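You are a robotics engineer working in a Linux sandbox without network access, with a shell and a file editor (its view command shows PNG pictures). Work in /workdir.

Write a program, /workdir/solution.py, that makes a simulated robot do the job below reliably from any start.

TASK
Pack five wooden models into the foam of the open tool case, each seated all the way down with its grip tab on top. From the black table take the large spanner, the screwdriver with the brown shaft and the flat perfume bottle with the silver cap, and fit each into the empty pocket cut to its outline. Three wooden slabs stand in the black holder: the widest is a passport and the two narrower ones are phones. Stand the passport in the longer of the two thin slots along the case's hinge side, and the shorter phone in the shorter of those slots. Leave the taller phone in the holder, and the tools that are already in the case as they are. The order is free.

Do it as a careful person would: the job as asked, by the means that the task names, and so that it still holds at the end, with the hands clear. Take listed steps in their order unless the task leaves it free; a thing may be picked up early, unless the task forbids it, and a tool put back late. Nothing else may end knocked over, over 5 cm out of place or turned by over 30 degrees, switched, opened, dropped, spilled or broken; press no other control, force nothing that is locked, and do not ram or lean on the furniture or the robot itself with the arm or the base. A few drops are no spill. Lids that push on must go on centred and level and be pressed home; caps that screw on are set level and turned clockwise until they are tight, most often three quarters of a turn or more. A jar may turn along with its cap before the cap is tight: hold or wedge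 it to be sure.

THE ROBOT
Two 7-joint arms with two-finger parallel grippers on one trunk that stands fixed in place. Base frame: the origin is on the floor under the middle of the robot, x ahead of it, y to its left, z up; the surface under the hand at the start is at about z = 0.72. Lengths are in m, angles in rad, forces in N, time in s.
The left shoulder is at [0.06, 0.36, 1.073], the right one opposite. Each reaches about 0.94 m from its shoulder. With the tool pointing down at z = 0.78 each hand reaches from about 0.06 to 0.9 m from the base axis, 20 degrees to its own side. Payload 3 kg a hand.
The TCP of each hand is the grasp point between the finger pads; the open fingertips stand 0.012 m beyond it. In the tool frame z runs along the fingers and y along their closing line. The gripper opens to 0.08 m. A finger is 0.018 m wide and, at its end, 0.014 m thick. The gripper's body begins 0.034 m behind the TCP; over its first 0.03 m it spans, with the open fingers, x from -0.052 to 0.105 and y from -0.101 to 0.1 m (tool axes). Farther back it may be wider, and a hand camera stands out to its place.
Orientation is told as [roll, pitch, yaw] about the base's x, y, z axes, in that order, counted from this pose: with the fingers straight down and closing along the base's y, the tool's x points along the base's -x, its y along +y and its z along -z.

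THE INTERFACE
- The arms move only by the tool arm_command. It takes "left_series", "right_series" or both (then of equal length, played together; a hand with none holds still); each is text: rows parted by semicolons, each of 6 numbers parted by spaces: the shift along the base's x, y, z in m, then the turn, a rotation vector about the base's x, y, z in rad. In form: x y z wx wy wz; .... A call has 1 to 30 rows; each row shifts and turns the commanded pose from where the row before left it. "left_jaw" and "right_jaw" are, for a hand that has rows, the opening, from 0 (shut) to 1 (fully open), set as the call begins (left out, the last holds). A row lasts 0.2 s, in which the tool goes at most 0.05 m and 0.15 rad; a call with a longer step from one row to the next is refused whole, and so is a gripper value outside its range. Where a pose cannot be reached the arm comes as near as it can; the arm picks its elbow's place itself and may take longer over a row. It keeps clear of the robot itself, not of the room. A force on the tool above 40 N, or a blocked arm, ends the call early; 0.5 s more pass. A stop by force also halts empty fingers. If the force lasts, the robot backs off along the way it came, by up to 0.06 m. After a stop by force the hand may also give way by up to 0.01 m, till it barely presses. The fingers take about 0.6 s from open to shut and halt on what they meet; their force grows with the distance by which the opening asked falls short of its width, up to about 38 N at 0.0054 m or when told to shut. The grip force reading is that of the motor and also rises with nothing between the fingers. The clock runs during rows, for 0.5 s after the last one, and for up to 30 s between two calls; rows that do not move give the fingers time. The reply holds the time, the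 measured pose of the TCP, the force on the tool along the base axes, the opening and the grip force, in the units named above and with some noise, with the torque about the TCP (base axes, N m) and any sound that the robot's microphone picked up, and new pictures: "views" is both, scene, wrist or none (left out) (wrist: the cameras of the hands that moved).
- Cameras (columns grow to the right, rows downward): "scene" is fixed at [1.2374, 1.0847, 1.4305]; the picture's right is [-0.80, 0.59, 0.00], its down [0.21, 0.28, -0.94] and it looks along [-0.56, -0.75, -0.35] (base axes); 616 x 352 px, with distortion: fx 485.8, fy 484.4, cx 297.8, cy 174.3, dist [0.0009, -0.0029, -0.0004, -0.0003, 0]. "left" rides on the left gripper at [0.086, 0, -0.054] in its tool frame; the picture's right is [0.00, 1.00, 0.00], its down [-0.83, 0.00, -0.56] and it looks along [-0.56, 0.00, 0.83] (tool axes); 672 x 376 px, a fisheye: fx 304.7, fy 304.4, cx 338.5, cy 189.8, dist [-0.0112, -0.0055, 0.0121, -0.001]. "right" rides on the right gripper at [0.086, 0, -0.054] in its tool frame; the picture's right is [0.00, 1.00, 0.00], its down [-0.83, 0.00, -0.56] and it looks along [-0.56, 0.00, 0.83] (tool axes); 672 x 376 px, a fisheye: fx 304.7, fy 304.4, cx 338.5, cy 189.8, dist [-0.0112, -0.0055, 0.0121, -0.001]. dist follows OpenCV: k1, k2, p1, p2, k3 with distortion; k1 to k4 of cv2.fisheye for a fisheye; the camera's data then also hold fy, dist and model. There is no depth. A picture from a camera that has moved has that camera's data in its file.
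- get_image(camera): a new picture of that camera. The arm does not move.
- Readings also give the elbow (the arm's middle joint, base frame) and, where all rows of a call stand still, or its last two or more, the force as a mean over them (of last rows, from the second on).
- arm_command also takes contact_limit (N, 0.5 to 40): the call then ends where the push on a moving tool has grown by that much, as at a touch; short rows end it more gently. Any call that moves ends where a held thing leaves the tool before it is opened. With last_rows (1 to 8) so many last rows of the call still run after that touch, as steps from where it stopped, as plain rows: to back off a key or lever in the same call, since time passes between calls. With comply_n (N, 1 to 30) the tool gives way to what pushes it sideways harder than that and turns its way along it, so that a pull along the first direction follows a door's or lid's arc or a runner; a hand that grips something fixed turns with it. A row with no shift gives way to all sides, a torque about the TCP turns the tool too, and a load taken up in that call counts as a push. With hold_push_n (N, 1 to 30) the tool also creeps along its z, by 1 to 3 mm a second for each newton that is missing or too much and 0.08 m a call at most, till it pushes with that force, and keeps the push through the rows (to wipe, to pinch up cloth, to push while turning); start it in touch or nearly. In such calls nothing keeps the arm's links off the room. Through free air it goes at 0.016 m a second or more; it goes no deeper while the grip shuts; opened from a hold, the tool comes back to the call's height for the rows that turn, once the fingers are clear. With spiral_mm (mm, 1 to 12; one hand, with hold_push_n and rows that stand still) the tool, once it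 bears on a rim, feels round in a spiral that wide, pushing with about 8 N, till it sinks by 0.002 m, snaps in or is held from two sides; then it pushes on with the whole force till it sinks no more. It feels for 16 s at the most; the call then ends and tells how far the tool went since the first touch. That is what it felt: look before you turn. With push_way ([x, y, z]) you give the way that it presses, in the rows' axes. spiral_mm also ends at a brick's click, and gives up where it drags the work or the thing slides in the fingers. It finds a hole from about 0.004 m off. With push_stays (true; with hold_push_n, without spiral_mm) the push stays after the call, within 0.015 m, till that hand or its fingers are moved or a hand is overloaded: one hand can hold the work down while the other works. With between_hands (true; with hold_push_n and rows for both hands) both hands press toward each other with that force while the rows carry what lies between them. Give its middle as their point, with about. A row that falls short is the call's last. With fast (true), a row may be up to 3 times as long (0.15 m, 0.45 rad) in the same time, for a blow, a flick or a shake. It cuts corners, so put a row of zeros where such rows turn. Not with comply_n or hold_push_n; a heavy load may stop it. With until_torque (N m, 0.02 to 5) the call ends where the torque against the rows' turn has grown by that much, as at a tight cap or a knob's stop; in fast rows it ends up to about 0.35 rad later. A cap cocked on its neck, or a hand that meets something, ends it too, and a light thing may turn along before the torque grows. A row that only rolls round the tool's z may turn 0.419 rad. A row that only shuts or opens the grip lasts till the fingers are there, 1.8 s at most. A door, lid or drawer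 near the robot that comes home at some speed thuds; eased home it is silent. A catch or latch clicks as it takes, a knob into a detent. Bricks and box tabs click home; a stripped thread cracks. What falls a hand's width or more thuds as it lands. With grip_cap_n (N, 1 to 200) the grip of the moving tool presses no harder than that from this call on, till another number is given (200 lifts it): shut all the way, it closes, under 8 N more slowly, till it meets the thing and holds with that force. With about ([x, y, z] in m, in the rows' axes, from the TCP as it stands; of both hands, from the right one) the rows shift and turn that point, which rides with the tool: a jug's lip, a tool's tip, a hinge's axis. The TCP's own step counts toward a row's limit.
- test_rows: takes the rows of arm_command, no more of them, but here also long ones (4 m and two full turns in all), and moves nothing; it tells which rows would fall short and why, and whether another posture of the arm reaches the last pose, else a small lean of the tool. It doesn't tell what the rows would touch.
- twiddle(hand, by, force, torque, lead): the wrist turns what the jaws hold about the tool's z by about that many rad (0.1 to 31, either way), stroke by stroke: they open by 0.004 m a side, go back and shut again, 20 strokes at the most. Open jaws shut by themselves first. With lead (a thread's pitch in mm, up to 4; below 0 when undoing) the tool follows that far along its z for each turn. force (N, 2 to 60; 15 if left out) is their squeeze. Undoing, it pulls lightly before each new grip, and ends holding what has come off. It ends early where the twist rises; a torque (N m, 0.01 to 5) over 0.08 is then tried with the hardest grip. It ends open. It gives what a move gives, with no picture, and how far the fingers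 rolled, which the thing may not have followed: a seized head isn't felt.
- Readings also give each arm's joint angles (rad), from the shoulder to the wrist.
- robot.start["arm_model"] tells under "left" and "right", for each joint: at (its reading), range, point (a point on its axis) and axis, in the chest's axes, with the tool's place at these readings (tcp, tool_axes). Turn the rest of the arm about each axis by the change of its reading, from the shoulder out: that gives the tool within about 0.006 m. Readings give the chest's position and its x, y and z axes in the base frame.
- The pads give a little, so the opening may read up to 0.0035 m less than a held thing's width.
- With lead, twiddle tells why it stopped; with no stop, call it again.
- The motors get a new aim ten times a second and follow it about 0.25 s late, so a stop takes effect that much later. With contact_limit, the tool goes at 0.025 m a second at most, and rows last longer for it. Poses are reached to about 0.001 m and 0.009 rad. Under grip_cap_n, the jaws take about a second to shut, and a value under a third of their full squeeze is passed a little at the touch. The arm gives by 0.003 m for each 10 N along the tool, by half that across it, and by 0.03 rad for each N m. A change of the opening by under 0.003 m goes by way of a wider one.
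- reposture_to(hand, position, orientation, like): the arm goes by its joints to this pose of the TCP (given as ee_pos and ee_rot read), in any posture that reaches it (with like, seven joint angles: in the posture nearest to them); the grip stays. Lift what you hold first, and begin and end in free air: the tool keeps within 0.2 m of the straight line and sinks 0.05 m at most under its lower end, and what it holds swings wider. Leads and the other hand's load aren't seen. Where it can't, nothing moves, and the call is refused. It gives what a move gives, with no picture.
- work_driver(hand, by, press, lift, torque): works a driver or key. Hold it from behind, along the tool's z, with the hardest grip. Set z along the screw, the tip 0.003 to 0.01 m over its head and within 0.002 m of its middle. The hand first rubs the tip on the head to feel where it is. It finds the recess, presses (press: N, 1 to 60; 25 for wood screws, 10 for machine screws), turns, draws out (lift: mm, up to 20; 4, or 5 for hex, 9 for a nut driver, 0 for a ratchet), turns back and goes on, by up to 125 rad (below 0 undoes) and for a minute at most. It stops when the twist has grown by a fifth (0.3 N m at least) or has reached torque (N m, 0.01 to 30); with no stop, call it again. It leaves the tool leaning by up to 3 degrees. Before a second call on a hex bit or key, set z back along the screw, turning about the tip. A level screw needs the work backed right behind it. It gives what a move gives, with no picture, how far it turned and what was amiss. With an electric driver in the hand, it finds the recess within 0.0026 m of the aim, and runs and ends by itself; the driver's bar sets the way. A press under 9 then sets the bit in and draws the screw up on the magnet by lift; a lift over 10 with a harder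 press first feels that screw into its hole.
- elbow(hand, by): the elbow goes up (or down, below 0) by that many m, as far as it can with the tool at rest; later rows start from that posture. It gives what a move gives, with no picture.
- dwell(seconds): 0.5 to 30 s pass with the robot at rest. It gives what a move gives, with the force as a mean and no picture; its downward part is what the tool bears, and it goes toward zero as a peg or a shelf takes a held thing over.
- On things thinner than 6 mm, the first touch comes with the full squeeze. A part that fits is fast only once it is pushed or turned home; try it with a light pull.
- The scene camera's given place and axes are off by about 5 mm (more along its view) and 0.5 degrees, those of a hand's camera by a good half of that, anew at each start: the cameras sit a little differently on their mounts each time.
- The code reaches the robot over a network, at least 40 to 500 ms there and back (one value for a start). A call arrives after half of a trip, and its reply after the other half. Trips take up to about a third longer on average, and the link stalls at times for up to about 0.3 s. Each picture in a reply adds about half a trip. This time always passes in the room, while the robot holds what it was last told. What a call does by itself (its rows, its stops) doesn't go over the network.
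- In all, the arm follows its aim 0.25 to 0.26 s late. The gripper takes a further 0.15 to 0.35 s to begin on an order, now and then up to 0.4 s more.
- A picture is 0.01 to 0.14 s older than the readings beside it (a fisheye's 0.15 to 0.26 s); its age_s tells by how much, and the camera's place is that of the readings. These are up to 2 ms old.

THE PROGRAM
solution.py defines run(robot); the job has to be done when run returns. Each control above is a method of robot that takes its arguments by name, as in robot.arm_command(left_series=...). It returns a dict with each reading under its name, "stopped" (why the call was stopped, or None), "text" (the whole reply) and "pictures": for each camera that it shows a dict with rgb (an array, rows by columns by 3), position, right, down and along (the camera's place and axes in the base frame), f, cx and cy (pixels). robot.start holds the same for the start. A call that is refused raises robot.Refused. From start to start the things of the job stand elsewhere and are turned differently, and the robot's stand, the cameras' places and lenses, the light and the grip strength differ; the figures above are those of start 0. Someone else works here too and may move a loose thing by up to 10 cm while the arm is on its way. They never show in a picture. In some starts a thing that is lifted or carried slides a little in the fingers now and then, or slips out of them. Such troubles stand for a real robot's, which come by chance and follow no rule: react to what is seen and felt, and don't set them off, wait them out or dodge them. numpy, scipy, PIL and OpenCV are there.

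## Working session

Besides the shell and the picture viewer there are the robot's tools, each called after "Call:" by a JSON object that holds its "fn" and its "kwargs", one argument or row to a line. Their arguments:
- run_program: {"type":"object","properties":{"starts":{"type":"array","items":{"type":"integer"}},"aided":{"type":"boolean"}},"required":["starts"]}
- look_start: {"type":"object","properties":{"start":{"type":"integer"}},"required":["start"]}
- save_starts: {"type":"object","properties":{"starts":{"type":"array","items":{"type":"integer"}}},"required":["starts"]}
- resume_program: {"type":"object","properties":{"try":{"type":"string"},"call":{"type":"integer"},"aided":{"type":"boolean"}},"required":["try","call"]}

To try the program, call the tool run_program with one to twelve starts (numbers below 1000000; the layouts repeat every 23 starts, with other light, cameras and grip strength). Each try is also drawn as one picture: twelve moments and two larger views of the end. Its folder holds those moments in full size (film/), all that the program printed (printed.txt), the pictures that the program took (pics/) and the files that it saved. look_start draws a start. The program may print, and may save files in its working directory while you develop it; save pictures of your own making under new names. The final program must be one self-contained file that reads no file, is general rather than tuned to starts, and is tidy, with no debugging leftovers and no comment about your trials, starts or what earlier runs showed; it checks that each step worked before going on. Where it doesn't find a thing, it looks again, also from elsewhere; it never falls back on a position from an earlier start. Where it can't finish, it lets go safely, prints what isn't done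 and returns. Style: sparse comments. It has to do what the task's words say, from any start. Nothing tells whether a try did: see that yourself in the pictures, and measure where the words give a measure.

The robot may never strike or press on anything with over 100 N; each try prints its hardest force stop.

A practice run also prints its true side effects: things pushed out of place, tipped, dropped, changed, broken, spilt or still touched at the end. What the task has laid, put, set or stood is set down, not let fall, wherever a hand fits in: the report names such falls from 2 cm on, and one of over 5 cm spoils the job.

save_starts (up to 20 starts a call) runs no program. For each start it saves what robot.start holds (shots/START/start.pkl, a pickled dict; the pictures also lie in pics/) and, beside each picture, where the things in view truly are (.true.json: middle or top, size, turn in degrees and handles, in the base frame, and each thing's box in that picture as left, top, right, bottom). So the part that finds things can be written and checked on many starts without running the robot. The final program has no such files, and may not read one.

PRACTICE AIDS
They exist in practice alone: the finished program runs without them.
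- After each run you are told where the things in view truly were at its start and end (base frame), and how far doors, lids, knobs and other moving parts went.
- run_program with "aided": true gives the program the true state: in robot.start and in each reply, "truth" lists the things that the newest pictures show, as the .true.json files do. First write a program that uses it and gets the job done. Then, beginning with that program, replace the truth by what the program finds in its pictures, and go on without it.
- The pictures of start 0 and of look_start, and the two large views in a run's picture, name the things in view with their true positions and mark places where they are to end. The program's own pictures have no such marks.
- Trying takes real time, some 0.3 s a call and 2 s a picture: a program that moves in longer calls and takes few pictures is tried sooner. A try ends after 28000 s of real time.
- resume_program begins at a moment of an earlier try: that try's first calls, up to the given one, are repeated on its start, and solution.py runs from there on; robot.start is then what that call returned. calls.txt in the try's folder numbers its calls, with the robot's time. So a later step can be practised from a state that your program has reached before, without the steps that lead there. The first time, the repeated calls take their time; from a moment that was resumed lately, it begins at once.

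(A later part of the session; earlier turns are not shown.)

```bash
cd /workdir && cat dev/aid.py dev/drop.py dev/lib.py dev/build.py dev/dg.sh dev/digest.py dev/edit.py; cat dev/mock.py dev/plan_test.py; ls runs
```

```text
# ---- development logging
import pickle, time, traceback
NAMES={'large spanner':'large wooden spanner','screwdriver':'wooden screwdriver','perfume bottle':'wooden perfume bottle','passport':'wooden passport','short phone':'small wooden phone','tall phone':'large wooden phone'}
def show(T): return '(%.1f %.1f %.1f|%.1f %.1f %.1f)'%(*origin(T)*1e3,*Rotation.from_matrix(T[:3,:3]).as_euler('xyz')/DEG) if T is not None else 'None'
def six(d): return ' '.join('%.1f'%v for v in d*([1e3]*3+[1/DEG]*3))
import builtins
def print(*a):
    with open('log.txt','a') as f: builtins.print(*a,file=f)
    if str(a[0]).startswith(('Not done','Traceback','calls')): builtins.print(*a)
class Spy:
    def __init__(s,robot): s.r=robot; s.start=robot.start; s.Refused=robot.Refused; s.log=[robot.start]; s.n=0; s.last=robot.start; s.fits=[]; s.times=[]; s.truth={}; s.note(robot.start)
    def note(s,r):
        for x in r.get('truth') or []:
            if isinstance(x,dict) and 'centre' in x: s.truth[x['name']]=(s.n,x)
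    def __getattr__(s,name):
        def call(**k):
            t=time.time(); r=getattr(s.r,name)(**k); s.n+=1; s.times.append((time.time()-t,r['clock']-s.last['clock'],len(r.get('pictures') or ()))); s.last=r; s.note(r)
            if r.get('pictures'): s.log.append(r); r['call']=s.n
            if r.get('stopped') and ('contact_limit' not in k or 'left the' in r['stopped']): print('   STOP',s.n,r['stopped'][:90],r['left_ee_pos'],r['right_ee_pos'])
            if 'sound' in r['text'].lower() or 'heard' in r['text'].lower(): print('   SOUND',s.n,[l[:150] for l in r['text'].split('\n') if 'sound' in l.lower() or 'heard' in l.lower()])
            if name!='arm_command': print('   call',s.n,name)
            return r
        return call
def versus(model,T):
    n,t=SPY.truth.get(NAMES[model.name],(None,None))
    if t is None or T is None: return ''
    return 'true%s-est %s yaw %s tilt %s'%('' if n==SPY.n else '@%d'%n,np.round((np.array(t['centre'])-carry(T,np.array([[0,0,model.height/2]]))[0])*1e3,1),t.get('yaw'),t.get('tilt'))
_refine=Job.refine
def refine(self,model,views,guess,slack=None,**o):
    f=_refine(self,model,views,guess,slack,**o)
    if len(views)==1: print('  fit',SPY.n,model.name[-8:],show(f.pose),'m %.2f n %d'%(f.match,f.count),'moved',six(difference(guess,f.pose)),versus(model,f.pose))
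    model.tried=getattr(model,'tried',[])+[round(f.score,2)]
    SPY.fits.append((model.name,[id(v.picture) for v in views],guess,f.pose))
    return f
Job.refine=refine
_rec=Job.recognise
def recognise(self,views,region,height):
    ms=self.missing()
    for m in ms: m.tried=[]
    _rec(self,views,region,height)
    for m in ms: print('FOUND',SPY.n,len(views),round(height,2),m.name[-8:],show(m.pose),m.tried,versus(m,m.pose))
Job.recognise=recognise
_choose=Job.choose
def choose(self,m):
    t=time.process_time(); p=_choose(self,m)
    if p is None: print('SETBACK',SPY.n,'NO PLAN',m.name,show(inverse(self.case)@m.pose),'cpu %.0f'%(time.process_time()-t)); return
    print('PLAN',SPY.n,m.name,'%s %s yaw %.0f tilt %.0f'%(p.arm.side,'w%.0f'%(p.width*1e3),(heading(p.hold[:,1:])/DEG-90)%360,np.arcsin(p.hold[2,0])/DEG),show(p.target),'t',SPY.last['clock'],'cpu %.0f'%(time.process_time()-t))
    return p
Job.choose=choose
_cal=Job.calibrate
def calibrate(self,arm):
    _cal(self,arm); print('CAL',arm.side,show(arm.case),np.round(origin(inverse(Camera().mount)@arm.camera.mount)*1e3,1),np.round(rotvec(arm.camera.mount)*1e3,1),round(float(arm.camera.blue_gain),3))
Job.calibrate=calibrate
_tc=Job.track_case
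def track_case(self,arm,view):
    c=arm.case; _tc(self,arm,view); d=difference(c,arm.case)
    if norm(d[:3])>.001 or norm(d[3:])>.003 or c is arm.case: print('   case',SPY.n,six(d))
Job.track_case=track_case
_open=Arm.open
def open_(self,o):
    _open(self,o)
    if o==0: print('   shut',SPY.n,self.width,self.reply[self.side+'_finger_force'],self.reply[self.side+'_force'])
Arm.open=open_
_feel=Arm.feel
def feel(self,goal,overshoot=0):
    r=_feel(self,goal,overshoot)
    if r or overshoot: print('   feel',SPY.n,r,six(difference(shifted(goal,-overshoot/3*Z),self.tool)),self.reply[self.side+'_force'])
    return r
Arm.feel=feel
def setback(self,*a): Exception.__init__(self,*a); print('SETBACK',SPY.n,str(a[0])[:100])
Setback.__init__=setback
_run=run
def run(robot):
    global SPY
    spy=SPY=Spy(robot); t=time.process_time(); w=time.time()
    try: _run(spy)
    except Exception: print(traceback.format_exc())
    T=np.array(spy.times); c=np.linalg.lstsq(np.c_[np.ones(len(T)),T[:,1:]],T[:,0],rcond=None)[0]
    print('calls',spy.n,'pictures',len(spy.log),'cpu',round(time.process_time()-t),'clock',spy.last['clock'],'wall',round(time.time()-w),'per call/s/pic',c.round(2))
    ids={id(p):(k,h) for k,r in enumerate(spy.log) for h,p in r['pictures'].items()}
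    pickle.dump(spy.log,open('log.pkl','wb')); pickle.dump([(n,[ids[i] for i in v],g,p) for n,v,g,p in spy.fits],open('fits.pkl','wb'))
# ---- practice only: lets each model fall once
RND=None; DROPPED=set()
_bring=Job.bring
def bring(self,model,plan,target):
    global RND
    if RND is None: RND=np.random.default_rng(int(abs(SPY.start['left_ee_pos'][0])*1e4)+int(SPY.start['pictures']['left']['rgb'].sum()))
    if model.name not in DROPPED: plan.arm.fuse=int(RND.integers(8,32)); plan.arm.model=model
    try: return _bring(self,model,plan,target)
    finally: plan.arm.fuse=None
Job.bring=bring
_command=Arm.command
def command(self,rows,**o):
    if SPY.last['clock']>1500: raise KeyError('time')
    fuse=getattr(self,'fuse',None)
    if fuse is None or fuse>=len(rows):
        if fuse is not None: self.fuse-=len(rows)
        return _command(self,rows,**o)
    if fuse: _command(self,rows[:fuse])
    print('SETBACK',SPY.n,'DROP at',np.round(origin(self.tool),2))
    _command(self,rows[fuse:fuse+3],**{self.side+'_jaw':min(1,(self.width+.012)/WIDE)})
    _command(self,np.zeros((1,6)),**{self.side+'_jaw':0})
    DROPPED.add(self.model.name); self.fuse=None; self.reply['stopped']='left the tool'
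Arm.command=command
import glob,pickle,json,time,sys
for f in sorted(glob.glob('/workdir/src/*.py')): exec(compile(open(f).read(),f,'exec'))
np.set_printoptions(suppress=True,linewidth=170,precision=2)
sys.path.insert(0,'/workdir/dev')
from vis0 import stack,save,truth,offset
def toolpose(r,h):
    T=pose(r[h+'_ee_pos']); T[:3,:3]=Rotation.from_euler('xyz',r[h+'_ee_rot']).as_matrix()@np.diag([-1.,1,-1]); return T
def loadviews(run):
    cams={h:Camera() for h in('left','right')}; out=[]
    for r in pickle.load(open(run+'/log.pkl','rb')):
        for h in r['pictures']:
            if h!='scene':
                v=View(r['pictures'][h],toolpose(r,h),r[h+'_width'],cams[h]); v.h=h; out.append(v)
    return cams,out
def draw(v,shape,T,k=2,screens=Boxes(),reach=2,im=None):
    if im is None: im=cv2.resize(v.picture['rgb'],None,fx=k,fy=k,interpolation=cv2.INTER_CUBIC)
    i,f,s,p,g=measure_edges(v,shape,T,screens,reach)
    for u,a,b in zip((v.project(p)+.5)*k-.5,f,s):
        cv2.circle(im,tuple(np.round(u*8).astype(int)),6,(0,255,0) if abs(a)<1 and b>1.5 else (255,0,0),-1,cv2.LINE_AA,3)
    return im
def start(s): return pickle.load(open(f'/workdir/shots/{s}/start.pkl','rb'))
def show(T): return '(%.1f %.1f %.1f | %.2f %.2f %.2f)'%(*origin(T)*1e3,*Rotation.from_matrix(T[:3,:3]).as_euler('xyz')/DEG)
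def models():
    class R: pass
    r=R(); r.start=start(0); return {m.name:m for m in Job(r).models}
def loadrun(run):
    import re
    run=glob.glob(f'/workdir/runs/{run}*')[0]
    L=pickle.load(open(run+'/log.pkl','rb')); F=pickle.load(open(run+'/fits.pkl','rb'))
    cams={h:Camera() for h in('left','right')}; cases={}
    for l in open(run+('/log.txt' if glob.glob(run+'/log.txt') else '/printed.txt')):
        m=re.match(r'CAL (\w+) \((.*)\|(.*)\) \[(.*)\] \[(.*)\] (.*)',l)
        if m:
            v=[np.array(x.split(),float) for x in m.groups()[1:]]; c=cams[m[1]]; c.mount=c.mount@pose(v[2]*MM,v[3]*MM); c.blue_gain=v[4][0]; cases[m[1]]=pose(v[0]*MM,v[1]*DEG)
    V={}
    for k,r in enumerate(L):
        for h in r['pictures']:
            if h!='scene': v=V[k,h]=View(r['pictures'][h],toolpose(r,h),r[h+'_width'],cams[h]); v.h=h; v.call=r.get('call',0); v.reply=r
    return cams,cases,V,[(n,[V[i] for i in ids],g,p) for n,ids,g,p in F]
def crop(v,shape,T,k=2,w=500,h=376,**o):
    im=np.pad(draw(v,shape,T,k,**o),((h,h),(w,w),(0,0))); p=v.project(carry(T,shape.edges[:,:3])); p=p[v.shows(carry(T,shape.edges[:,:3]))]
    u=((p.min(0)+p.max(0))/2*k).astype(int)+(w,h); im=np.ascontiguousarray(im[u[1]-h//2:u[1]+h//2,u[0]-w//2:u[0]+w//2]); cv2.putText(im,str(getattr(v,'call','')),(4,16),0,.6,(255,255,0)); return im
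import glob,sys
src=''.join(open(f).read() for f in sorted(glob.glob('/workdir/src/*.py')))
if len(sys.argv)>1: src+='\n\n'+''.join(open('/workdir/dev/'+f+'.py').read() for f in sys.argv[1:])
open('/workdir/solution.py','w').write(src)
python /workdir/dev/digest.py "$@" | grep -vE '^ F1[89]/6v' | sed 's/the large spanner/SP/g; s/the short phone/PH/g; s/the passport/PP/g; s/the screwdriver/SD/g; s/the perfume bottle/BO/g; s/does not go down into its place/NOTDOWN/g; s/is not where it was/GONE/g; s/cannot be carried in this grip/NOCARRY/g; s/![0-9]* left the tool//g; s/ thud//g; s/  */ /g' | cut -c1-${W:-170} | awk -v N=${N:-22} '/^==/{n=0} {if(n++<N)print}'
import sys,re,glob
for run in sys.argv[1:]:
  for d in sorted(glob.glob(f'/workdir/runs/{run}*')):
    print('\n==',d.split('/')[-1],end=' '); last=None
    for l in open(d+'/log.txt'):
        if l.startswith('FOUND'):
            m=re.match(r'FOUND (\d+) (\d+) (\S+) (.{8}) (\(.*?\)|None) \[(.*?)\] ?(.*)',l)
            sc=max(map(float,m[6].split(','))) if m[6] else 0
            e=re.search(r'\[(.*)\]',m[7]); err=max(abs(float(x)) for x in e[1].split()) if e else 0
            if last!=m[1]: print(f'\n F{m[1]}/{m[2]}v@{m[3]}',end=' '); last=m[1]
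            print(m[4][-5:],'NONE' if m[5]=='None' else '',sc,'e%.0f'%err if err>2.5 else '',end=';')
        elif l.startswith('PLAN'):
            m=re.match(r'PLAN (\d+) (.*) (left|right) (w\d+) yaw (\S+) tilt (\S+) \((\S+) .* t (\S+) cpu (\S+)',l)
            print(f'\n P{m[1]} {m[2][-6:]} {m[3][0]} {m[4]} {m[6]}'+(' stage' if float(m[7])<-340 else '')+f' t{float(m[8]):.0f}'+(f' cpu{m[9]}' if int(m[9])>12 else ''),end='')
        elif l.startswith('SETBACK'): print(' !'+l[8:].strip()[:70],end='')
        elif l.startswith('   SOUND'): print(' thud' if 'thud' in l else ' sound',end='')
        elif l.startswith('   STOP') and 'left the' not in l: print(' '+l.strip()[:60],end='')
        elif l.startswith('   feel'):
            v=l.split()
            if abs(float(v[5]))>3 or v[2]!='True': print(f' feel{v[1]}:{v[2][0]}{v[5]}',end='')
        elif l.startswith(('Not done','calls')): print('\n '+l.strip()[:130].split(' per ')[0],end='')
print()
class Edit:
    def __init__(s,f): s.f='/workdir/'+f; s.s=open(s.f).read()
    def __enter__(s): return s
    def __exit__(s,t,*a):
        if t is None: open(s.f,'w').write(s.s)
    def sub(s,a,b):
        assert s.s.count(a)==1,(s.s.count(a),a); s.s=s.s.replace(a,b)
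    def block(s,start,end,new):
        a=s.s.index(start); b=s.s.index(end,a) if end else len(s.s); s.s=s.s[:a]+new+s.s[b:]
"""Kinematic stand-in: exercises the job logic with ideal vision. usage: mock.py layout [slip-rate] [seed] [nasty]"""
import lib
from lib import *
from plan_test import put, describe
import importlib
REAL=dict(move=None)
exec(compile(open('/workdir/src/e_hand.py').read(),'/workdir/src/e_hand.py','exec'),lib.__dict__)
class Refused(Exception): pass
class Mock:
    Refused=Refused
    def __init__(s,layout,rate=0,seed=0,nasty=0.0):
        s.start=start(layout); s.rate=rate; s.rnd=np.random.default_rng(seed); s.nasty=nasty
        w=s.w=lib.Job(s); o=offset(layout); w.case=pose(np.array([.913,-.077,.928])+o); w.wary=False
        put(w,truth(layout),o); s.arms={a.side:a for a in w.arms}; s.held={}; s.clock=0; s.n=0; s.slots=[m.pose for m in (w.passport,w.phone)]; s.hits=0; s.slips=0
    def reply(s,stopped=None,views=()):
        r=dict(stopped=stopped,text='',clock=s.clock,pictures={}); s.n+=1; s.clock+=.8
        for h,a in s.arms.items():
            r[h+'_ee_pos']=origin(a.tool).copy(); r[h+'_ee_rot']=Rotation.from_matrix((a.tool@inverse(DOWN))[:3,:3]).as_euler('xyz'); r[h+'_joint angles']=a.joints.copy(); r[h+'_width']=a.width
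            if h in views:
                ax=a.tool[:3,:3]@LENS_AXES; r['pictures'][h]=dict(s.start['pictures'][h],right=ax[:,0],down=ax[:,1],along=ax[:,2])
        return r
    def gap(s,m):
        w=s.w; P=carry(m.pose,m.points)
        for seat in [*w.turned_too(m,w.case@m.seat),*[f for p in s.slots for f in w.turned_too(m,p) if m.slab]]:
            d=difference(seat,m.pose)
            if norm(d[:2])<.006 and norm(d[3:])<.06: return d[2]
        return (TABLE+w.furniture()+w.things(m)).distance(P).min()
    def drop(s,m,at=None,rest=None):
        w=s.w; c=carry(m.pose,m.middle[None])[0] if at is None else at
        if at is None and w.sunk(m,m.pose)>.01:
            m.pose=shifted(m.pose,-s.gap(m)*Z); return
        for k in range(400):
            r=rest if rest is not None else m.rests[s.rnd.integers(len(m.rests))] if m.slab or s.rnd.random()<s.nasty else m.rests[0]
            p=c+s.rnd.normal(0,.02+k*.0005,3); z=FOAM_Z if w.in_case(pose((*p[:2],FOAM_Z))) else TABLE_Z
            T=pose((*p[:2],z),Z*(heading(m.pose)+s.rnd.normal(0,1.0)))@r
            if (w.furniture()+w.things(m)).distance(carry(shifted(T,3*MM*Z),m.points)).min()>2*MM and TABLE_TOP.distance(carry(inverse(w.case)@T,m.middle[None]))[0]<0: break
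        m.pose=T; print('   dropped',m.name,show(inverse(w.case)@T))
    def arm_command(s,views='none',contact_limit=None,**k):
        stopped=None
        for h,a in s.arms.items():
            if h+'_series' not in k: continue
            rows=np.array([r.split() for r in k[h+'_series'].split(';')],float); side=h
            if len(rows)>30 or norm(rows[:,:3]).max()>.05 or norm(rows[:,3:]).max()>.15: print('REFUSED'); raise Refused('step')
            if h+'_jaw' in k:
                a.width=k[h+'_jaw']*.08
                if not 0<=k[h+'_jaw']<=1: print('REFUSED'); raise Refused('jaw')
                if a.width==0:
                    for m in s.w.models:
                        for line,width,_ in m.pinches:
                            P=np.array(list(itertools.product((-8,0,8),np.arange(-40,40.1,.25),(0,6,11))))*MM
                            ins=P[m.bulk.at(m.pose).distance(carry(a.tool,P))<0]
                            if len(ins) and abs(abs((m.pose[:3,:3]@line)@a.tool[:3,1])-1)<.01 and abs(np.ptp(ins[:,1])-width*MM)<4*MM: a.width=width*MM-.3*MM; s.held[h]=m,inverse(a.tool)@m.pose
                elif h in s.held:
                    m=s.held.pop(h)[0]
                    if all(m is not x[0] for x in s.held.values()):
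                        g=s.gap(m)
                        if g>.004: print('   LET FALL',m.name,round(g,3)); s.drop(m)
            for row in rows:
                T=pose(rotvec=row[3:])@a.tool; T[:3,3]=origin(a.tool)+row[:3]; s.clock+=.2
                tr,pl=a.kinematics.follow(a.joints,np.array([[T,T]]))
                if pl.min()<0: print('   LIMIT',h); stopped='blocked'; break
                a.joints,a.tool=tr[0,-1],T
                m=s.held[h][0] if h in s.held else None
                if m: m.pose=T@s.held[h][1]
                o=s.arms['left' if h=='right' else 'right']
                ob=TABLE+s.w.furniture()+s.w.things(m)
                room=min(a.kinematics.room(a.joints,ob+o.kinematics.boxes(o.joints).grown(-.02))+.006,min(ob.distance(carry(T,p)).min() for p in hand_points(round(a.width+.0004,3),True)))
                if room<-.001: print('   COLLISION',s.n,h,round(room,4)); s.hits+=1
                if m:
                    g=s.gap(m)
                    if g<=0 and contact_limit and row[2]<0:
                        a.tool=shifted(T,-g*Z); m.pose=a.tool@s.held[h][1]; stopped='touch'; break
                    if g<-.002: print('   LOAD HITS',s.n,m.name,round(g,4)); s.hits+=1
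                    if g>.003 and abs(row).max()>0 and s.rnd.random()<s.rate:
                        del s.held[h]; a.width=0; s.slips+=1; s.drop(m); stopped='left the tool'; break
        return s.reply(stopped,[side] if views=='wrist' else [])
    def reposture_to(s,hand,position,orientation,like):
        a=s.arms[hand]; a.joints=np.array(like); a.tool=pose(position)@DOWN; s.clock+=3; return s.reply()
def near(m,T,guess,d=.03,a=.3):
    for F in R.w.turned_too(m,T):
        if norm(carry(F,m.middle[None])-carry(guess,m.middle[None]))[0]<d and norm(difference(F,guess)[3:])<a: return F
class FakeFit(lib.Fit):
    def __init__(s,views,shape,guess,*a,**k):
        s.count=200
        if shape is lib.FOAM: s.pose,s.match=R.w.case,.9; return
        m=next(m for m in R.w.models if m.name==shape.name); F=near(m,m.pose,guess)
        seen=any(v.shows(carry(m.pose,m.points),k.get('screens',Boxes())).mean()>.1 for v in views)
        s.pose,s.match=(F,.9) if F is not None and seen else (guess,.15)
def fake_candidates(model,field,region,rest):
    m=next(m for m in R.w.models if m.name==model.name); x,y,_=carry(m.pose,m.middle[None])[0]
    return [m.pose] if region[0]<x<region[1] and region[2]<y<region[3] and abs(origin(m.pose)-origin(rest))[2]<.06 else []
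lib.Fit=FakeFit; lib.candidates=fake_candidates; lib.find_case=lambda v:R.w.case
_choose=lib.Job.choose
def choose(self,m):
    t=time.time(); p=_choose(self,m); print('PLAN',m.name[-8:],describe(p,m) if p else 'NONE','t%.0f cpu%.0f'%(R.clock,time.time()-t),flush=True); return p
lib.Job.choose=choose
def setback(self,*a): Exception.__init__(self,*a); print('  SETBACK',a[0],flush=True)
lib.Setback.__init__=setback
def make(*a):
    global R
    R=Mock(*a); return R
if __name__=='__main__':
    a=[eval(x) for x in sys.argv[1:]]; make(*a); t=time.time()
    lib.run(R); print('END',a,[R.w.packed(m) for m in R.w.to_pack],'calls',R.n,'clock %.0f'%R.clock,'slips',R.slips,'hits',R.hits,'cpu %.0f'%(time.time()-t))
from lib import *
import lib
class R: pass
def fake_move(self,poses,step=.03,angle=.12,look=False):
    way=spread([self.tool,*poses],.02,.08); tr,pl=self.kinematics.follow(self.joints,way[None])
    if pl.min()<0: print('   LIMIT',pl.min())
    self.joints=tr[0,-1]; self.tool=way[-1]
Arm.move=fake_move
Arm.look=lambda s: 1
def setup(s):
    r=R(); r.start=start(s); j=Job(r); th=truth(s); o=offset(s)
    j.case=pose(np.array([.913,-.077,.928])+o); j.wary=False
    for a in j.arms: a.case=j.case
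    return j,th,o
def put(j,th,o):
    for m,n in ((j.spanner,'large wooden spanner'),(j.screwdriver,'wooden screwdriver')):
        m.pose=pose((*th[n]['centre'][:2],.72),Z*th[n]['yaw']*DEG)
    j.bottle.pose=pose(np.array([.349,.058,.72])+o,Z*-91.6*DEG)
    for m,p in ((j.passport,(.408,-.113)),(j.phone,(.408,-.256)),(j.tall_phone,(.436,-.256))): m.pose=pose(np.array([*p,.744])+o,Z*90*DEG)
    j.track_holder()
def describe(plan,m):
    z=plan.hold[:3,2]; return '%s %s yaw %.0f tilt %.0f at %s -> %s'%(plan.arm.side,'w%.0f'%(plan.width*1e3),(heading(plan.hold[:,1:])/DEG-90)%360,np.arcsin(plan.hold[2,0])/DEG,np.round((origin(plan.hold)-Z*m.height)*1e3),'seat' if np.allclose(origin(plan.target),origin(m.seat)) else 'STAGE '+show(plan.target))
def simulate(j,models,verbose=True):
    for m in models:
        for k in range(3):
            t=time.time()
            try:
                plan=j.choose(m)
                if plan is None: raise Setback('no plan')
                a=plan.arm; j.make_room(a); j.go_to(a,a.ready)
            except Setback as e: print('  FAIL',m.name,e,round(time.time()-t,1)); break
            a.joints=a.ready_joints; way=j.way_in(a,a.joints,a.tool,m.pose@plan.hold,plan.opening)[0]
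            a.opening=plan.opening; a.move([*way,m.pose@plan.hold]); q0=a.joints
            w=j.way_out(a,a.joints,m,m.pose,plan.hold,plan.opening,a.case@plan.target)
            if not w: print('  FAIL way out'); break
            a.move([*w[0],*w[1][1:],a.case@plan.target@plan.hold]); ex=origin(w[0][-1])-origin(m.pose@plan.hold); m.pose=a.case@plan.target; q1=a.joints
            a.move([shifted(a.tool,.045*Z)])
            if verbose: print('  ',m.name[-8:],describe(plan,m),'exit',np.round(ex*1e3),'q3,4: %.2f %.2f'%(q1[2],q1[3]),'%.2f %.2f'%(q0[2],q0[3]),round(time.time()-t,1),flush=True)
            if j.packed(m): break
if __name__=='__main__':
  for s in map(int,sys.argv[1:]):
    j,th,o=setup(s); print('== start',s,o*1e3); t=time.time()
    put(j,th,o); simulate(j,j.to_pack)
002_start1
004_start0
005_start3
006_start0
007_start1
007_start2
007_start9
008_start11
008_start12
008_start13
008_start14
008_start18
008_start20
008_start21
008_start9
009_start11
009_start12
009_start13
009_start14
009_start18
009_start20
009_start21
009_start9
010_start3
010_start4
010_start5
010_start6
010_start7
010_start8
```

```bash
cd /workdir && N=40 W=220 sh dev/dg.sh 007_start2 010_start7 010_start3 010_start4
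```

```text
== 007_start2 Traceback (most recent call last):
  File "/workdir/dev/digest.py", line 5, in <module>
    for l in open(d+'/log.txt'):
             ~~~~^^^^^^^^^^^^^^
FileNotFoundError: [Errno 2] No such file or directory: '/workdir/runs/007_start2/log.txt'
```

```bash
cd /workdir && N=40 W=220 sh dev/dg.sh 010_start5 010_start6 010_start8; ls runs/010_start5 | head -20
```

```text
== 010_start5 
 P18 bottle r w7 20 t76 !29 DROP at [0.35 0.02 1. ] 
 P32 bottle r w7 20 t126
 P47 ssport r w7 5 t160 !56 DROP at [ 0.64 -0.25 1.18] 
 F61/2v@0.93 sport NONE 0.42 ;
 F63/2v@0.72 sport NONE 0.48 ;
 F70/6v@0.72 sport NONE 0.05 ;
 F72/2v@0.93 sport NONE 0.26 ;
 F80/12v@0.72 sport NONE 0.04 ;
 F82/2v@0.93 sport NONE 0.28 ;
 P82 phone l w41 -20 stage t307 !92 DROP at [ 0.41 -0.16 1.03] 
 F99/2v@0.93 sport NONE 0.46 ;phone 0.61 e411;
 F101/2v@0.72 sport 0.74 e261;
 P101 driver r w7 30 t372 !109 DROP at [0.41 0.31 0.99] 
 P112 driver r w7 30 t400
 P128 panner r w7 5 t440 !136 DROP at [ 0.72 -0.03 1.03] 
 F142/2v@0.93 anner 0.65 ;
 P142 panner r w7 5 t484
 P159 ssport r w7 -0 t531 !162 PP GONE
 F165/2v@0.72 sport 0.62 e258;
 P165 ssport r w7 -0 t552 !172 the fingers missed PP
 P172 ssport r w7 20 t570 !174 PP GONE
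 F177/2v@0.72 sport 0.79 e252;phone 0.89 ;
 P177 ssport r w7 20 t591 !184 the fingers missed PP
 P184 ssport r w7 20 t612 !186 PP GONE
 F189/2v@0.72 sport 0.69 e251;phone 0.87 ;
 P189 ssport r w7 20 t635 !198 the fingers missed PP
 P198 ssport r w7 -20 t660 !200 PP GONE
 F203/2v@0.72 sport 0.79 e251;phone 0.88 ;
 P203 ssport r w7 -20 t681 !210 the fingers missed PP
 P210 ssport r w7 -0 t702 !212 PP GONE
 F215/2v@0.72 sport 0.81 e251;phone 0.88 ;
 P215 ssport r w7 -0 t722 !222 the fingers missed PP
 Not done: PP is not packed (the fingers missed PP).
 Not done: PH is not packed (it does not lie in its seat).
 calls 224 pictures 92 cpu 163 clock 752.3 wall 1128
== 010_start6 
 P18 bottle r w7 20 t75 !30 DROP at [ 0.66 -0.16 1.06] 
 F36/2v@0.93 ottle 0.94 ;
 P36 bottle r w7 20 t136
 P51 ssport r w7 5 t170 !61 DROP at [ 0.43 -0.17 1.14] 
 P64 ssport r w7 5 t196 !66 PP GONE
 F69/2v@0.72 sport NONE 0.7 ;phone 0.87 ;phone 0.86 ;
 F76/6v@0.72 sport 0.9 ;
 P76 ssport r w7 -0 t249
 P95 phone l w41 -20 stage t297 !107 DROP at [ 0.41 -0.16 0.97] 
 F114/2v@0.72 phone 0.86 ;
 P114 phone r w7 10 t353
 P129 driver l w7 25 t393 !142 DROP at [0.59 0.43 0.93] 
 P145 driver l w7 25 t430 !147 SD GONE
 F150/2v@0.72 river 0.94 ;
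 P150 driver l w7 30 t455
 P168 panner r w7 5 t505 !179 DROP at [0.49 0.13 1.04] 
 F186/2v@0.72 anner 0.94 ;
 P186 panner r w56 -20 t553
 calls 206 pictures 73 cpu 126 clock 618.1 wall 1008
== 010_start8 
 P18 bottle r w7 20 t75 !30 DROP at [ 0.3 -0.03 1.05] 
 P33 bottle r w7 20 t126 !35 BO GONE
 F38/2v@0.72 ottle 0.97 ;
 P38 bottle r w7 20 t145
 P53 ssport r w7 20 t183 !64 DROP at [ 0.61 -0.31 1.16] 
 F69/2v@0.93 sport 0.77 e19; !69 NO PLAN passport (-230.4 -144.6 6.3|90.0 -0.0 5.9) cpu 9
 P69 phone l w41 -20 stage t222
 P86 phone r w7 20 t283 !96 DROP at [ 0.59 -0.28 1.19] 
 F101/2v@0.93 phone 0.99 e3; !101 NO PLAN short phone (-186.8 -43.7 3.0|90.3 -0.5 72.4) cpu 10
 P101 driver r w7 10 t324 !111 DROP at [0.56 0.16 1.1 ] 
 F117/2v@0.72 river 0.81 e24;
 P117 driver l w51 -35 stage t378 !121 SD GONE
 F124/2v@0.72 river 0.85 ;
 P124 driver l w51 -35 stage t409
 P140 driver l w7 25 t451
 P157 panner r w7 10 t489 !169 DROP at [0.49 0.08 1.04] 
 F176/2v@0.93 anner 0.83 e22; !176 NO PLAN large spanner (-337.5 222.8 27.5|179.1 0.2 -50.2) cpu 14 !177 NO PLAN passport (-229.5 -145.0 6.3|90.0 -0.0 6.0) cpu 8 !177 NO PLAN short phone (-187.0 -45.3 3.0|90.3 -0.5 72.5)
 Not done: PP is not packed (no grip serves to move PP).
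 Not done: PH is not packed (no grip serves to move PH).
 Not done: SP is not packed (no grip serves to move SP).
 calls 180 pictures 66 cpu 220 clock 634.4 wall 1004
calls.txt
film
film.png
fits.pkl
log.pkl
log.txt
pics
printed.txt
solution.py
```

```bash
cd /workdir && N=40 W=220 sh dev/dg.sh 010_start7 010_start3 010_start4; grep -E "SETBACK|STOP|PLAN|SOUND" runs/007_start2/printed.txt | cut -c1-200
```

```text
== 010_start7 
 P19 bottle r w7 20 t75 !31 DROP at [ 0.35 -0.03 1.05] 
 P34 bottle r w7 20 t124 !36 BO GONE
 F39/2v@0.72 ottle 0.96 ;
 P39 bottle r w7 20 t143
 P54 ssport r w7 5 t181 !61 DROP at [ 0.41 -0.21 1.07] 
 P64 ssport r w7 5 t203
 P82 phone l w41 -20 stage t242 cpu49 feel100:T55.6 feel104:T55.5 feel110:T55.6 feel116:T55.9 feel122:T55.9 feel128:T55.9 !129 PH NOTDOWN !131 DROP at [ 0.41 -0.36 0.97] 
 P134 phone l w41 35 stage t358
 P152 phone r w7 10 t401 feel167:T110.2 feel173:T109.7 feel179:T108.7
 P188 driver l w7 35 t469 !199 SD NOCARRY !200 stopped in row 17 (left hand): the held thing left the tool; the c
 P201 driver l w7 35 t510 !207 SD NOCARRY !208 DROP at [0.46 0.43 0.97] 
 P211 driver l w7 35 t542 !213 SD GONE
 F216/2v@0.72 river 0.95 ;
 P216 driver l w7 35 t562 !223 SD NOCARRY
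 P232 driver l w7 35 t607 !242 stopped in row 4 (left hand): the held thing left the tool; the co
 P243 panner r w7 -0 t635 !252 DROP at [0.45 0.2 0.88] 
 P255 panner r w7 -0 t659 !257 SP GONE
 F261/2v@0.72 anner 0.91 ;
 P261 panner r w7 -0 t685
 P280 bottle r w7 20 t737 !282 BO GONE
 F285/2v@0.93 ottle 0.89 ;
 P285 ssport r w7 -5 t755 !287 the way to PP is not free
 P287 driver l w7 30 t773 !291 SD GONE
 F294/2v@0.72 river 0.97 ;
 P294 driver l w7 30 t805 !303 stopped in row 15 (left hand): the held thing left the tool; the c
 P304 driver l w7 30 t836 !306 SD GONE
 F309/2v@0.72 river 0.9 ;
 P309 driver l w51 -40 stage t860 !321 stopped in row 23 (left hand): the held thing left the tool; the c
 F325/2v@0.72 river 0.93 ;
 P325 driver r w7 25 t913 !335 stopped in row 3 (right hand): the held thing left the tool; the c
 P337 driver r w7 25 t949 !340 SD GONE
 F344/2v@0.72 river 0.93 ;
 P344 driver r w7 25 t976 !353 stopped in row 16 (right hand): the held thing left the tool; the 
 P354 driver r w7 25 t1007
 calls 372 pictures 125 cpu 286 clock 1055.8 wall 1720
== 010_start3 
 P18 bottle l w7 -20 t73 !29 DROP at [ 0.61 -0.11 1.06] 
 F36/2v@0.93 ottle 0.98 ;
 P36 ssport r w7 5 t140 !47 DROP at [ 0.42 -0.13 1.17] 
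 F52/2v@0.72 sport 0.93 ; !52 NO PLAN passport (-393.6 -59.0 -201.1|91.0 0.2 -5.9) cpu 8
 P52 phone l w41 -20 stage t180 !64 DROP at [ 0.36 -0.13 1.08] 
 F71/2v@0.72 phone 0.69 e7;
 P71 phone r w7 -0 t245 !79 the fingers missed PH
 P79 phone r w7 20 t266 !86 the fingers missed PH
 P86 phone r w7 -20 t285 !89 PH GONE
 F92/2v@0.72 phone 0.82 e165;phone 0.82 e190;
 P92 phone r w7 5 t306 feel107:T29.2 feel113:T27.8 feel119:T25.7 feel125:T27.3 feel131:T30.2 !132 the right arm fell short !132 PH NOCARRY !132 PH NOCARRY feel133:T286.0
 P135 driver r w7 30 t422 !144 DROP at [0.51 0.18 1.11] 
 F151/2v@0.93 river NONE 0.46 ;
 F153/2v@0.72 river 0.92 ;
 P153 driver l w7 10 t484 !162 SD NOCARRY !162 SD NOCARRY !162 SD NOCARRY feel163:T252.4
 P165 driver l w7 -10 t548
 P180 panner l w7 -15 t580 !188 DROP at [ 0.72 -0. 1. ] 
 F195/2v@0.93 anner 0.96 e21; !195 NO PLAN large spanner (-125.3 55.6 0.2|-179.9 0.0 1.1) cpu 8 !196 NO PLAN passport (-393.2 -58.5 -201.6|90.9 0.2 -5.9) cpu 9
 P196 phone r w7 -20 t641 !207 the right arm fell short !208 the right arm fell short
 P217 phone r w7 25 t699 feel232:T26.7 feel238:T26.4 feel244:T26.8 feel250:T26.6 feel256:T26.9 feel262:T27.2 !263 PH NOTDOWN !266 the right arm fell short !267 the right arm fell short feel269:T273.3
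 P271 phone r w41 15 t827 feel286:T27.7 feel292:T27.9 feel298:T27.4 feel304:T27.2 feel310:T27.1 feel316:T27.1 !317 PH NOTDOWN
 P326 phone r w7 -0 t952 feel341:T29.4 feel347:T50.3 feel353:T30.1 feel359:T30.6 feel365:T30.4 feel371:T35.1 !372 PH NOTDOWN
 P380 phone r w7 -0 t1064 feel396:T28.8 feel402:T25.2 feel408:T30.6 !409 the right arm fell short !409 PH NOCARRY !409 PH NOCARRY feel410:T272.3 !412 NO PLAN large spanner (-124.7 56.9 0.2|-179.9 0.0 1.0) cpu 9 !413 NO P
 P413 phone r w7 -20 t1166 feel426:T29.4 feel432:T30.1 feel438:T31.4 feel444:T29.1 feel450:T30.7 feel456:T31.2 !457 PH NOTDOWN STOP 460 stopped in row 5 (right hand): the force on the too !460 stopped in row 5 (right han
 P467 phone r w41 -0 t1299 feel483:T27.4 feel489:T27.1 feel495:T27.5 feel499:T27.0 feel505:T26.1 feel511:T26.8 !512 PH NOTDOWN STOP 515 stopped in row 5 (right hand): the force on the too !515 stopped in row 5 (right han
 F523/2v@0.93 phone 0.84 e412; !523 NO PLAN short phone (-93.0 -124.6 3.8|90.1 0.1 -179.1) cpu 10 !523 NO PLAN large spanner (-125.2 56.9 -0.0|-179.9 -0.0 1.0) cpu 8
 Not done: PP is not packed (no grip serves to move PP).
 Not done: PH is not packed (no grip serves to move PH).
 Not done: SP is not packed (no grip serves to move SP).
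 calls 525 pictures 189 cpu 325 clock 1455.9 wall 2710
== 010_start4 
 P18 bottle r w7 20 t75 !28 DROP at [ 0.3 -0.03 1.02] 
 P31 bottle r w7 20 t123 !33 BO GONE
 F36/2v@0.72 ottle 0.98 ;
 P36 bottle r w7 20 t142
 P52 ssport r w7 20 t184 !59 DROP at [ 0.36 -0.21 1.06] 
 P62 ssport r w7 20 t205 feel78:T84.4 !80 PP NOCARRY feel87:T57.2 feel93:T57.7 feel99:T57.1 feel105:T58.1 STOP 109 stopped in row 1 (right hand): the force on the too !109 stopped in row 1 (right hand): the force on the 
 F145/2v@0.72 sport 0.65 e29;
 P145 ssport r w7 25 t345 !154 the fingers missed PP
 P154 ssport r w7 5 t367 !156 PP GONE
 F159/2v@0.72 sport 0.68 e16;phone 0.87 ;phone 0.88 ;
 P159 ssport r w7 -0 t386 !167 the fingers missed PP !167 NO PLAN short phone (-503.9 -179.9 -183.4|-0.4 -0.0 90.0) cpu 7
 P167 driver r w7 10 t412 !175 DROP at [0.45 0.2 1.06] 
 F181/2v@0.72 river 0.81 ;
 P181 driver r w7 15 t456 !199 NO PLAN large spanner (-394.0 87.0 -208.1|0.0 -0.0 -92.8) cpu 11
 P200 ssport r w7 10 t522 !203 PP GONE
 F206/2v@0.72 sport 0.75 e28;phone 0.88 ;phone 0.89 ;
 P206 ssport r w47 20 t543 !209 PP GONE
 F212/2v@0.72 sport 0.69 e33;phone 0.88 ;phone 0.89 ;
 P212 ssport r w7 5 t568 !220 the fingers missed PP
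 P220 ssport r w7 25 t594 !222 PP GONE
 F225/2v@0.72 sport 0.72 e26;phone 0.88 ;phone 0.9 ;
 P225 ssport r w47 15 t613 !228 PP GONE
 F231/2v@0.72 sport 0.74 e30;phone 0.88 ;phone 0.87 ; !231 NO PLAN short phone (-504.3 -179.6 -184.1|-0.0 0.0 89.7) cpu 8
 P231 panner r w56 -10 t638 feel236:T10.0 !237 the fingers missed SP
 P237 panner r w56 -10 t673 feel242:T7.6 !243 the fingers missed SP
 P243 panner r w56 -10 t694 feel248:T9.1 !249 the fingers missed SP
 P249 panner r w56 -10 t712 feel254:T7.4 !255 the fingers missed SP
 P255 panner r w56 -10 t732 feel260:T6.6 !261 the fingers missed SP
 P262 ssport r w7 25 t758 !272 the fingers missed PP
 P272 ssport r w7 5 t777 !274 PP GONE
 F277/2v@0.72 sport 0.79 e16;phone 0.85 ;phone 0.93 ;
 P277 ssport r w7 -0 t797 !285 the fingers missed PP
 P285 ssport r w7 5 t820 !287 PP GONE
 F290/2v@0.72 sport 0.76 e168;phone 0.92 e28;phone 0.91 e166;
 P290 ssport l w47 -20 stage t841 !298 the fingers missed PP
 P298 phone r w7 -0 t875 !307 DROP at [ 0.39 -0.36 1.03] 
 P310 phone r w7 10 t907 feel324:T27.2 feel330:T26.9 feel334:T26.9 feel340:T27.7 feel346:T26.9 feel352:T27.7 !353 PH NOTDOWN
 P362 phone r w7 -5 t1030 feel376:T29.4 feel380:T28.9 feel386:T29.6 feel392:T28.8 feel398:T27.2 feel402:T29.1 !403 PH NOTDOWN
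 P413 phone r w7 -10 t1156 feel430:T28.2 feel436:T28.2 feel442:T28.1 feel448:T27.8 feel454:T28.3 feel460:T27.7 !461 PH NOTDOWN STOP 465 stopped in row 3 (right hand): the force on the too !465 stopped in row 3 (right han
PLAN 28 perfume bottle right side yaw 180 tilt 20 (-205.8 -77.1 -24.0|0.0 0.0 -90.0) t 139.8 cpu 3
   STOP 39 stopped in row 9 (right hand): the held thing left the tool; the commanded pose is now the [0.3304, 0.5605, 1.2203] [0.5079, -0.0221, 1.0583]
   SOUND 39 ['heard: thud']
SETBACK 39 stopped in row 9 (right hand): the held thing left the tool; the commanded pose is now the measured 
PLAN 42 perfume bottle right side yaw 180 tilt 20 (-205.8 -77.1 -24.0|0.0 0.0 -90.0) t 190.1 cpu 3
   SOUND 52 ['heard: thud, thud']
   STOP 53 stopped in row 3 (right hand): the held thing left the tool; the commanded pose is now the [0.3314, 0.5591, 1.2203] [0.4455, 0.0455, 1.0204]
SETBACK 53 stopped in row 3 (right hand): the held thing left the tool; the commanded pose is now the measured 
PLAN 54 perfume bottle right side yaw 180 tilt 20 (-205.8 -77.1 -24.0|0.0 0.0 -90.0) t 218.2 cpu 3
SETBACK 56 the perfume bottle is not where it was
PLAN 60 perfume bottle right side yaw 180 tilt 20 (-205.8 -77.1 -24.0|0.0 0.0 -90.0) t 244.0 cpu 3
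SETBACK 104 the perfume bottle does not go down into its place
   STOP 106 stopped in row 27 (right hand): the held thing left the tool; the commanded pose is now th [0.3309, 0.5606, 1.22] [0.3913, 0.1026, 0.9108]
   SOUND 106 ['heard: thud']
SETBACK 106 stopped in row 27 (right hand): the held thing left the tool; the commanded pose is now the measured
PLAN 107 passport right side yaw 0 tilt 5 (-198.2 -151.5 -85.0|0.0 0.0 180.0) t 345.2 cpu 3
PLAN 124 short phone left ENDS yaw 270 tilt -20 (-504.8 -37.5 -184.4|-0.0 0.0 90.3) t 386.7 cpu 4
   STOP 141 stopped in row 12 (left hand): the held thing left the tool; the commanded pose is now the [0.4075, -0.1149, 0.9162] [0.3313, -0.558, 1.2207]
SETBACK 141 the short phone left the fingers
PLAN 146 short phone right side yaw 0 tilt 10 (-91.9 -150.9 -110.0|0.0 0.0 180.0) t 449.7 cpu 3
PLAN 162 screwdriver left side yaw 0 tilt -0 (-470.0 380.0 -208.0|0.0 0.0 -150.0) t 493.8 cpu 10
PLAN 180 screwdriver left side yaw 0 tilt 20 (-137.0 131.3 -30.0|0.0 0.0 180.0) t 546.1 cpu 2
PLAN 196 large spanner right side yaw 180 tilt 15 (-124.4 58.9 -16.0|0.0 0.0 0.6) t 587.7 cpu 3
SETBACK 204 the large spanner cannot be carried in this grip
PLAN 213 large spanner right side yaw 0 tilt -15 (-124.4 58.9 -16.0|0.0 0.0 0.6) t 633.1 cpu 2
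PLAN 229 perfume bottle right side yaw 180 tilt 20 (-205.8 -77.1 -24.0|0.0 0.0 -90.0) t 674.3 cpu 3
SETBACK 232 the perfume bottle is not where it was
PLAN 244 perfume bottle right side yaw 180 tilt 20 (-205.8 -77.1 -24.0|0.0 0.0 -90.0) t 735.6 cpu 2
```

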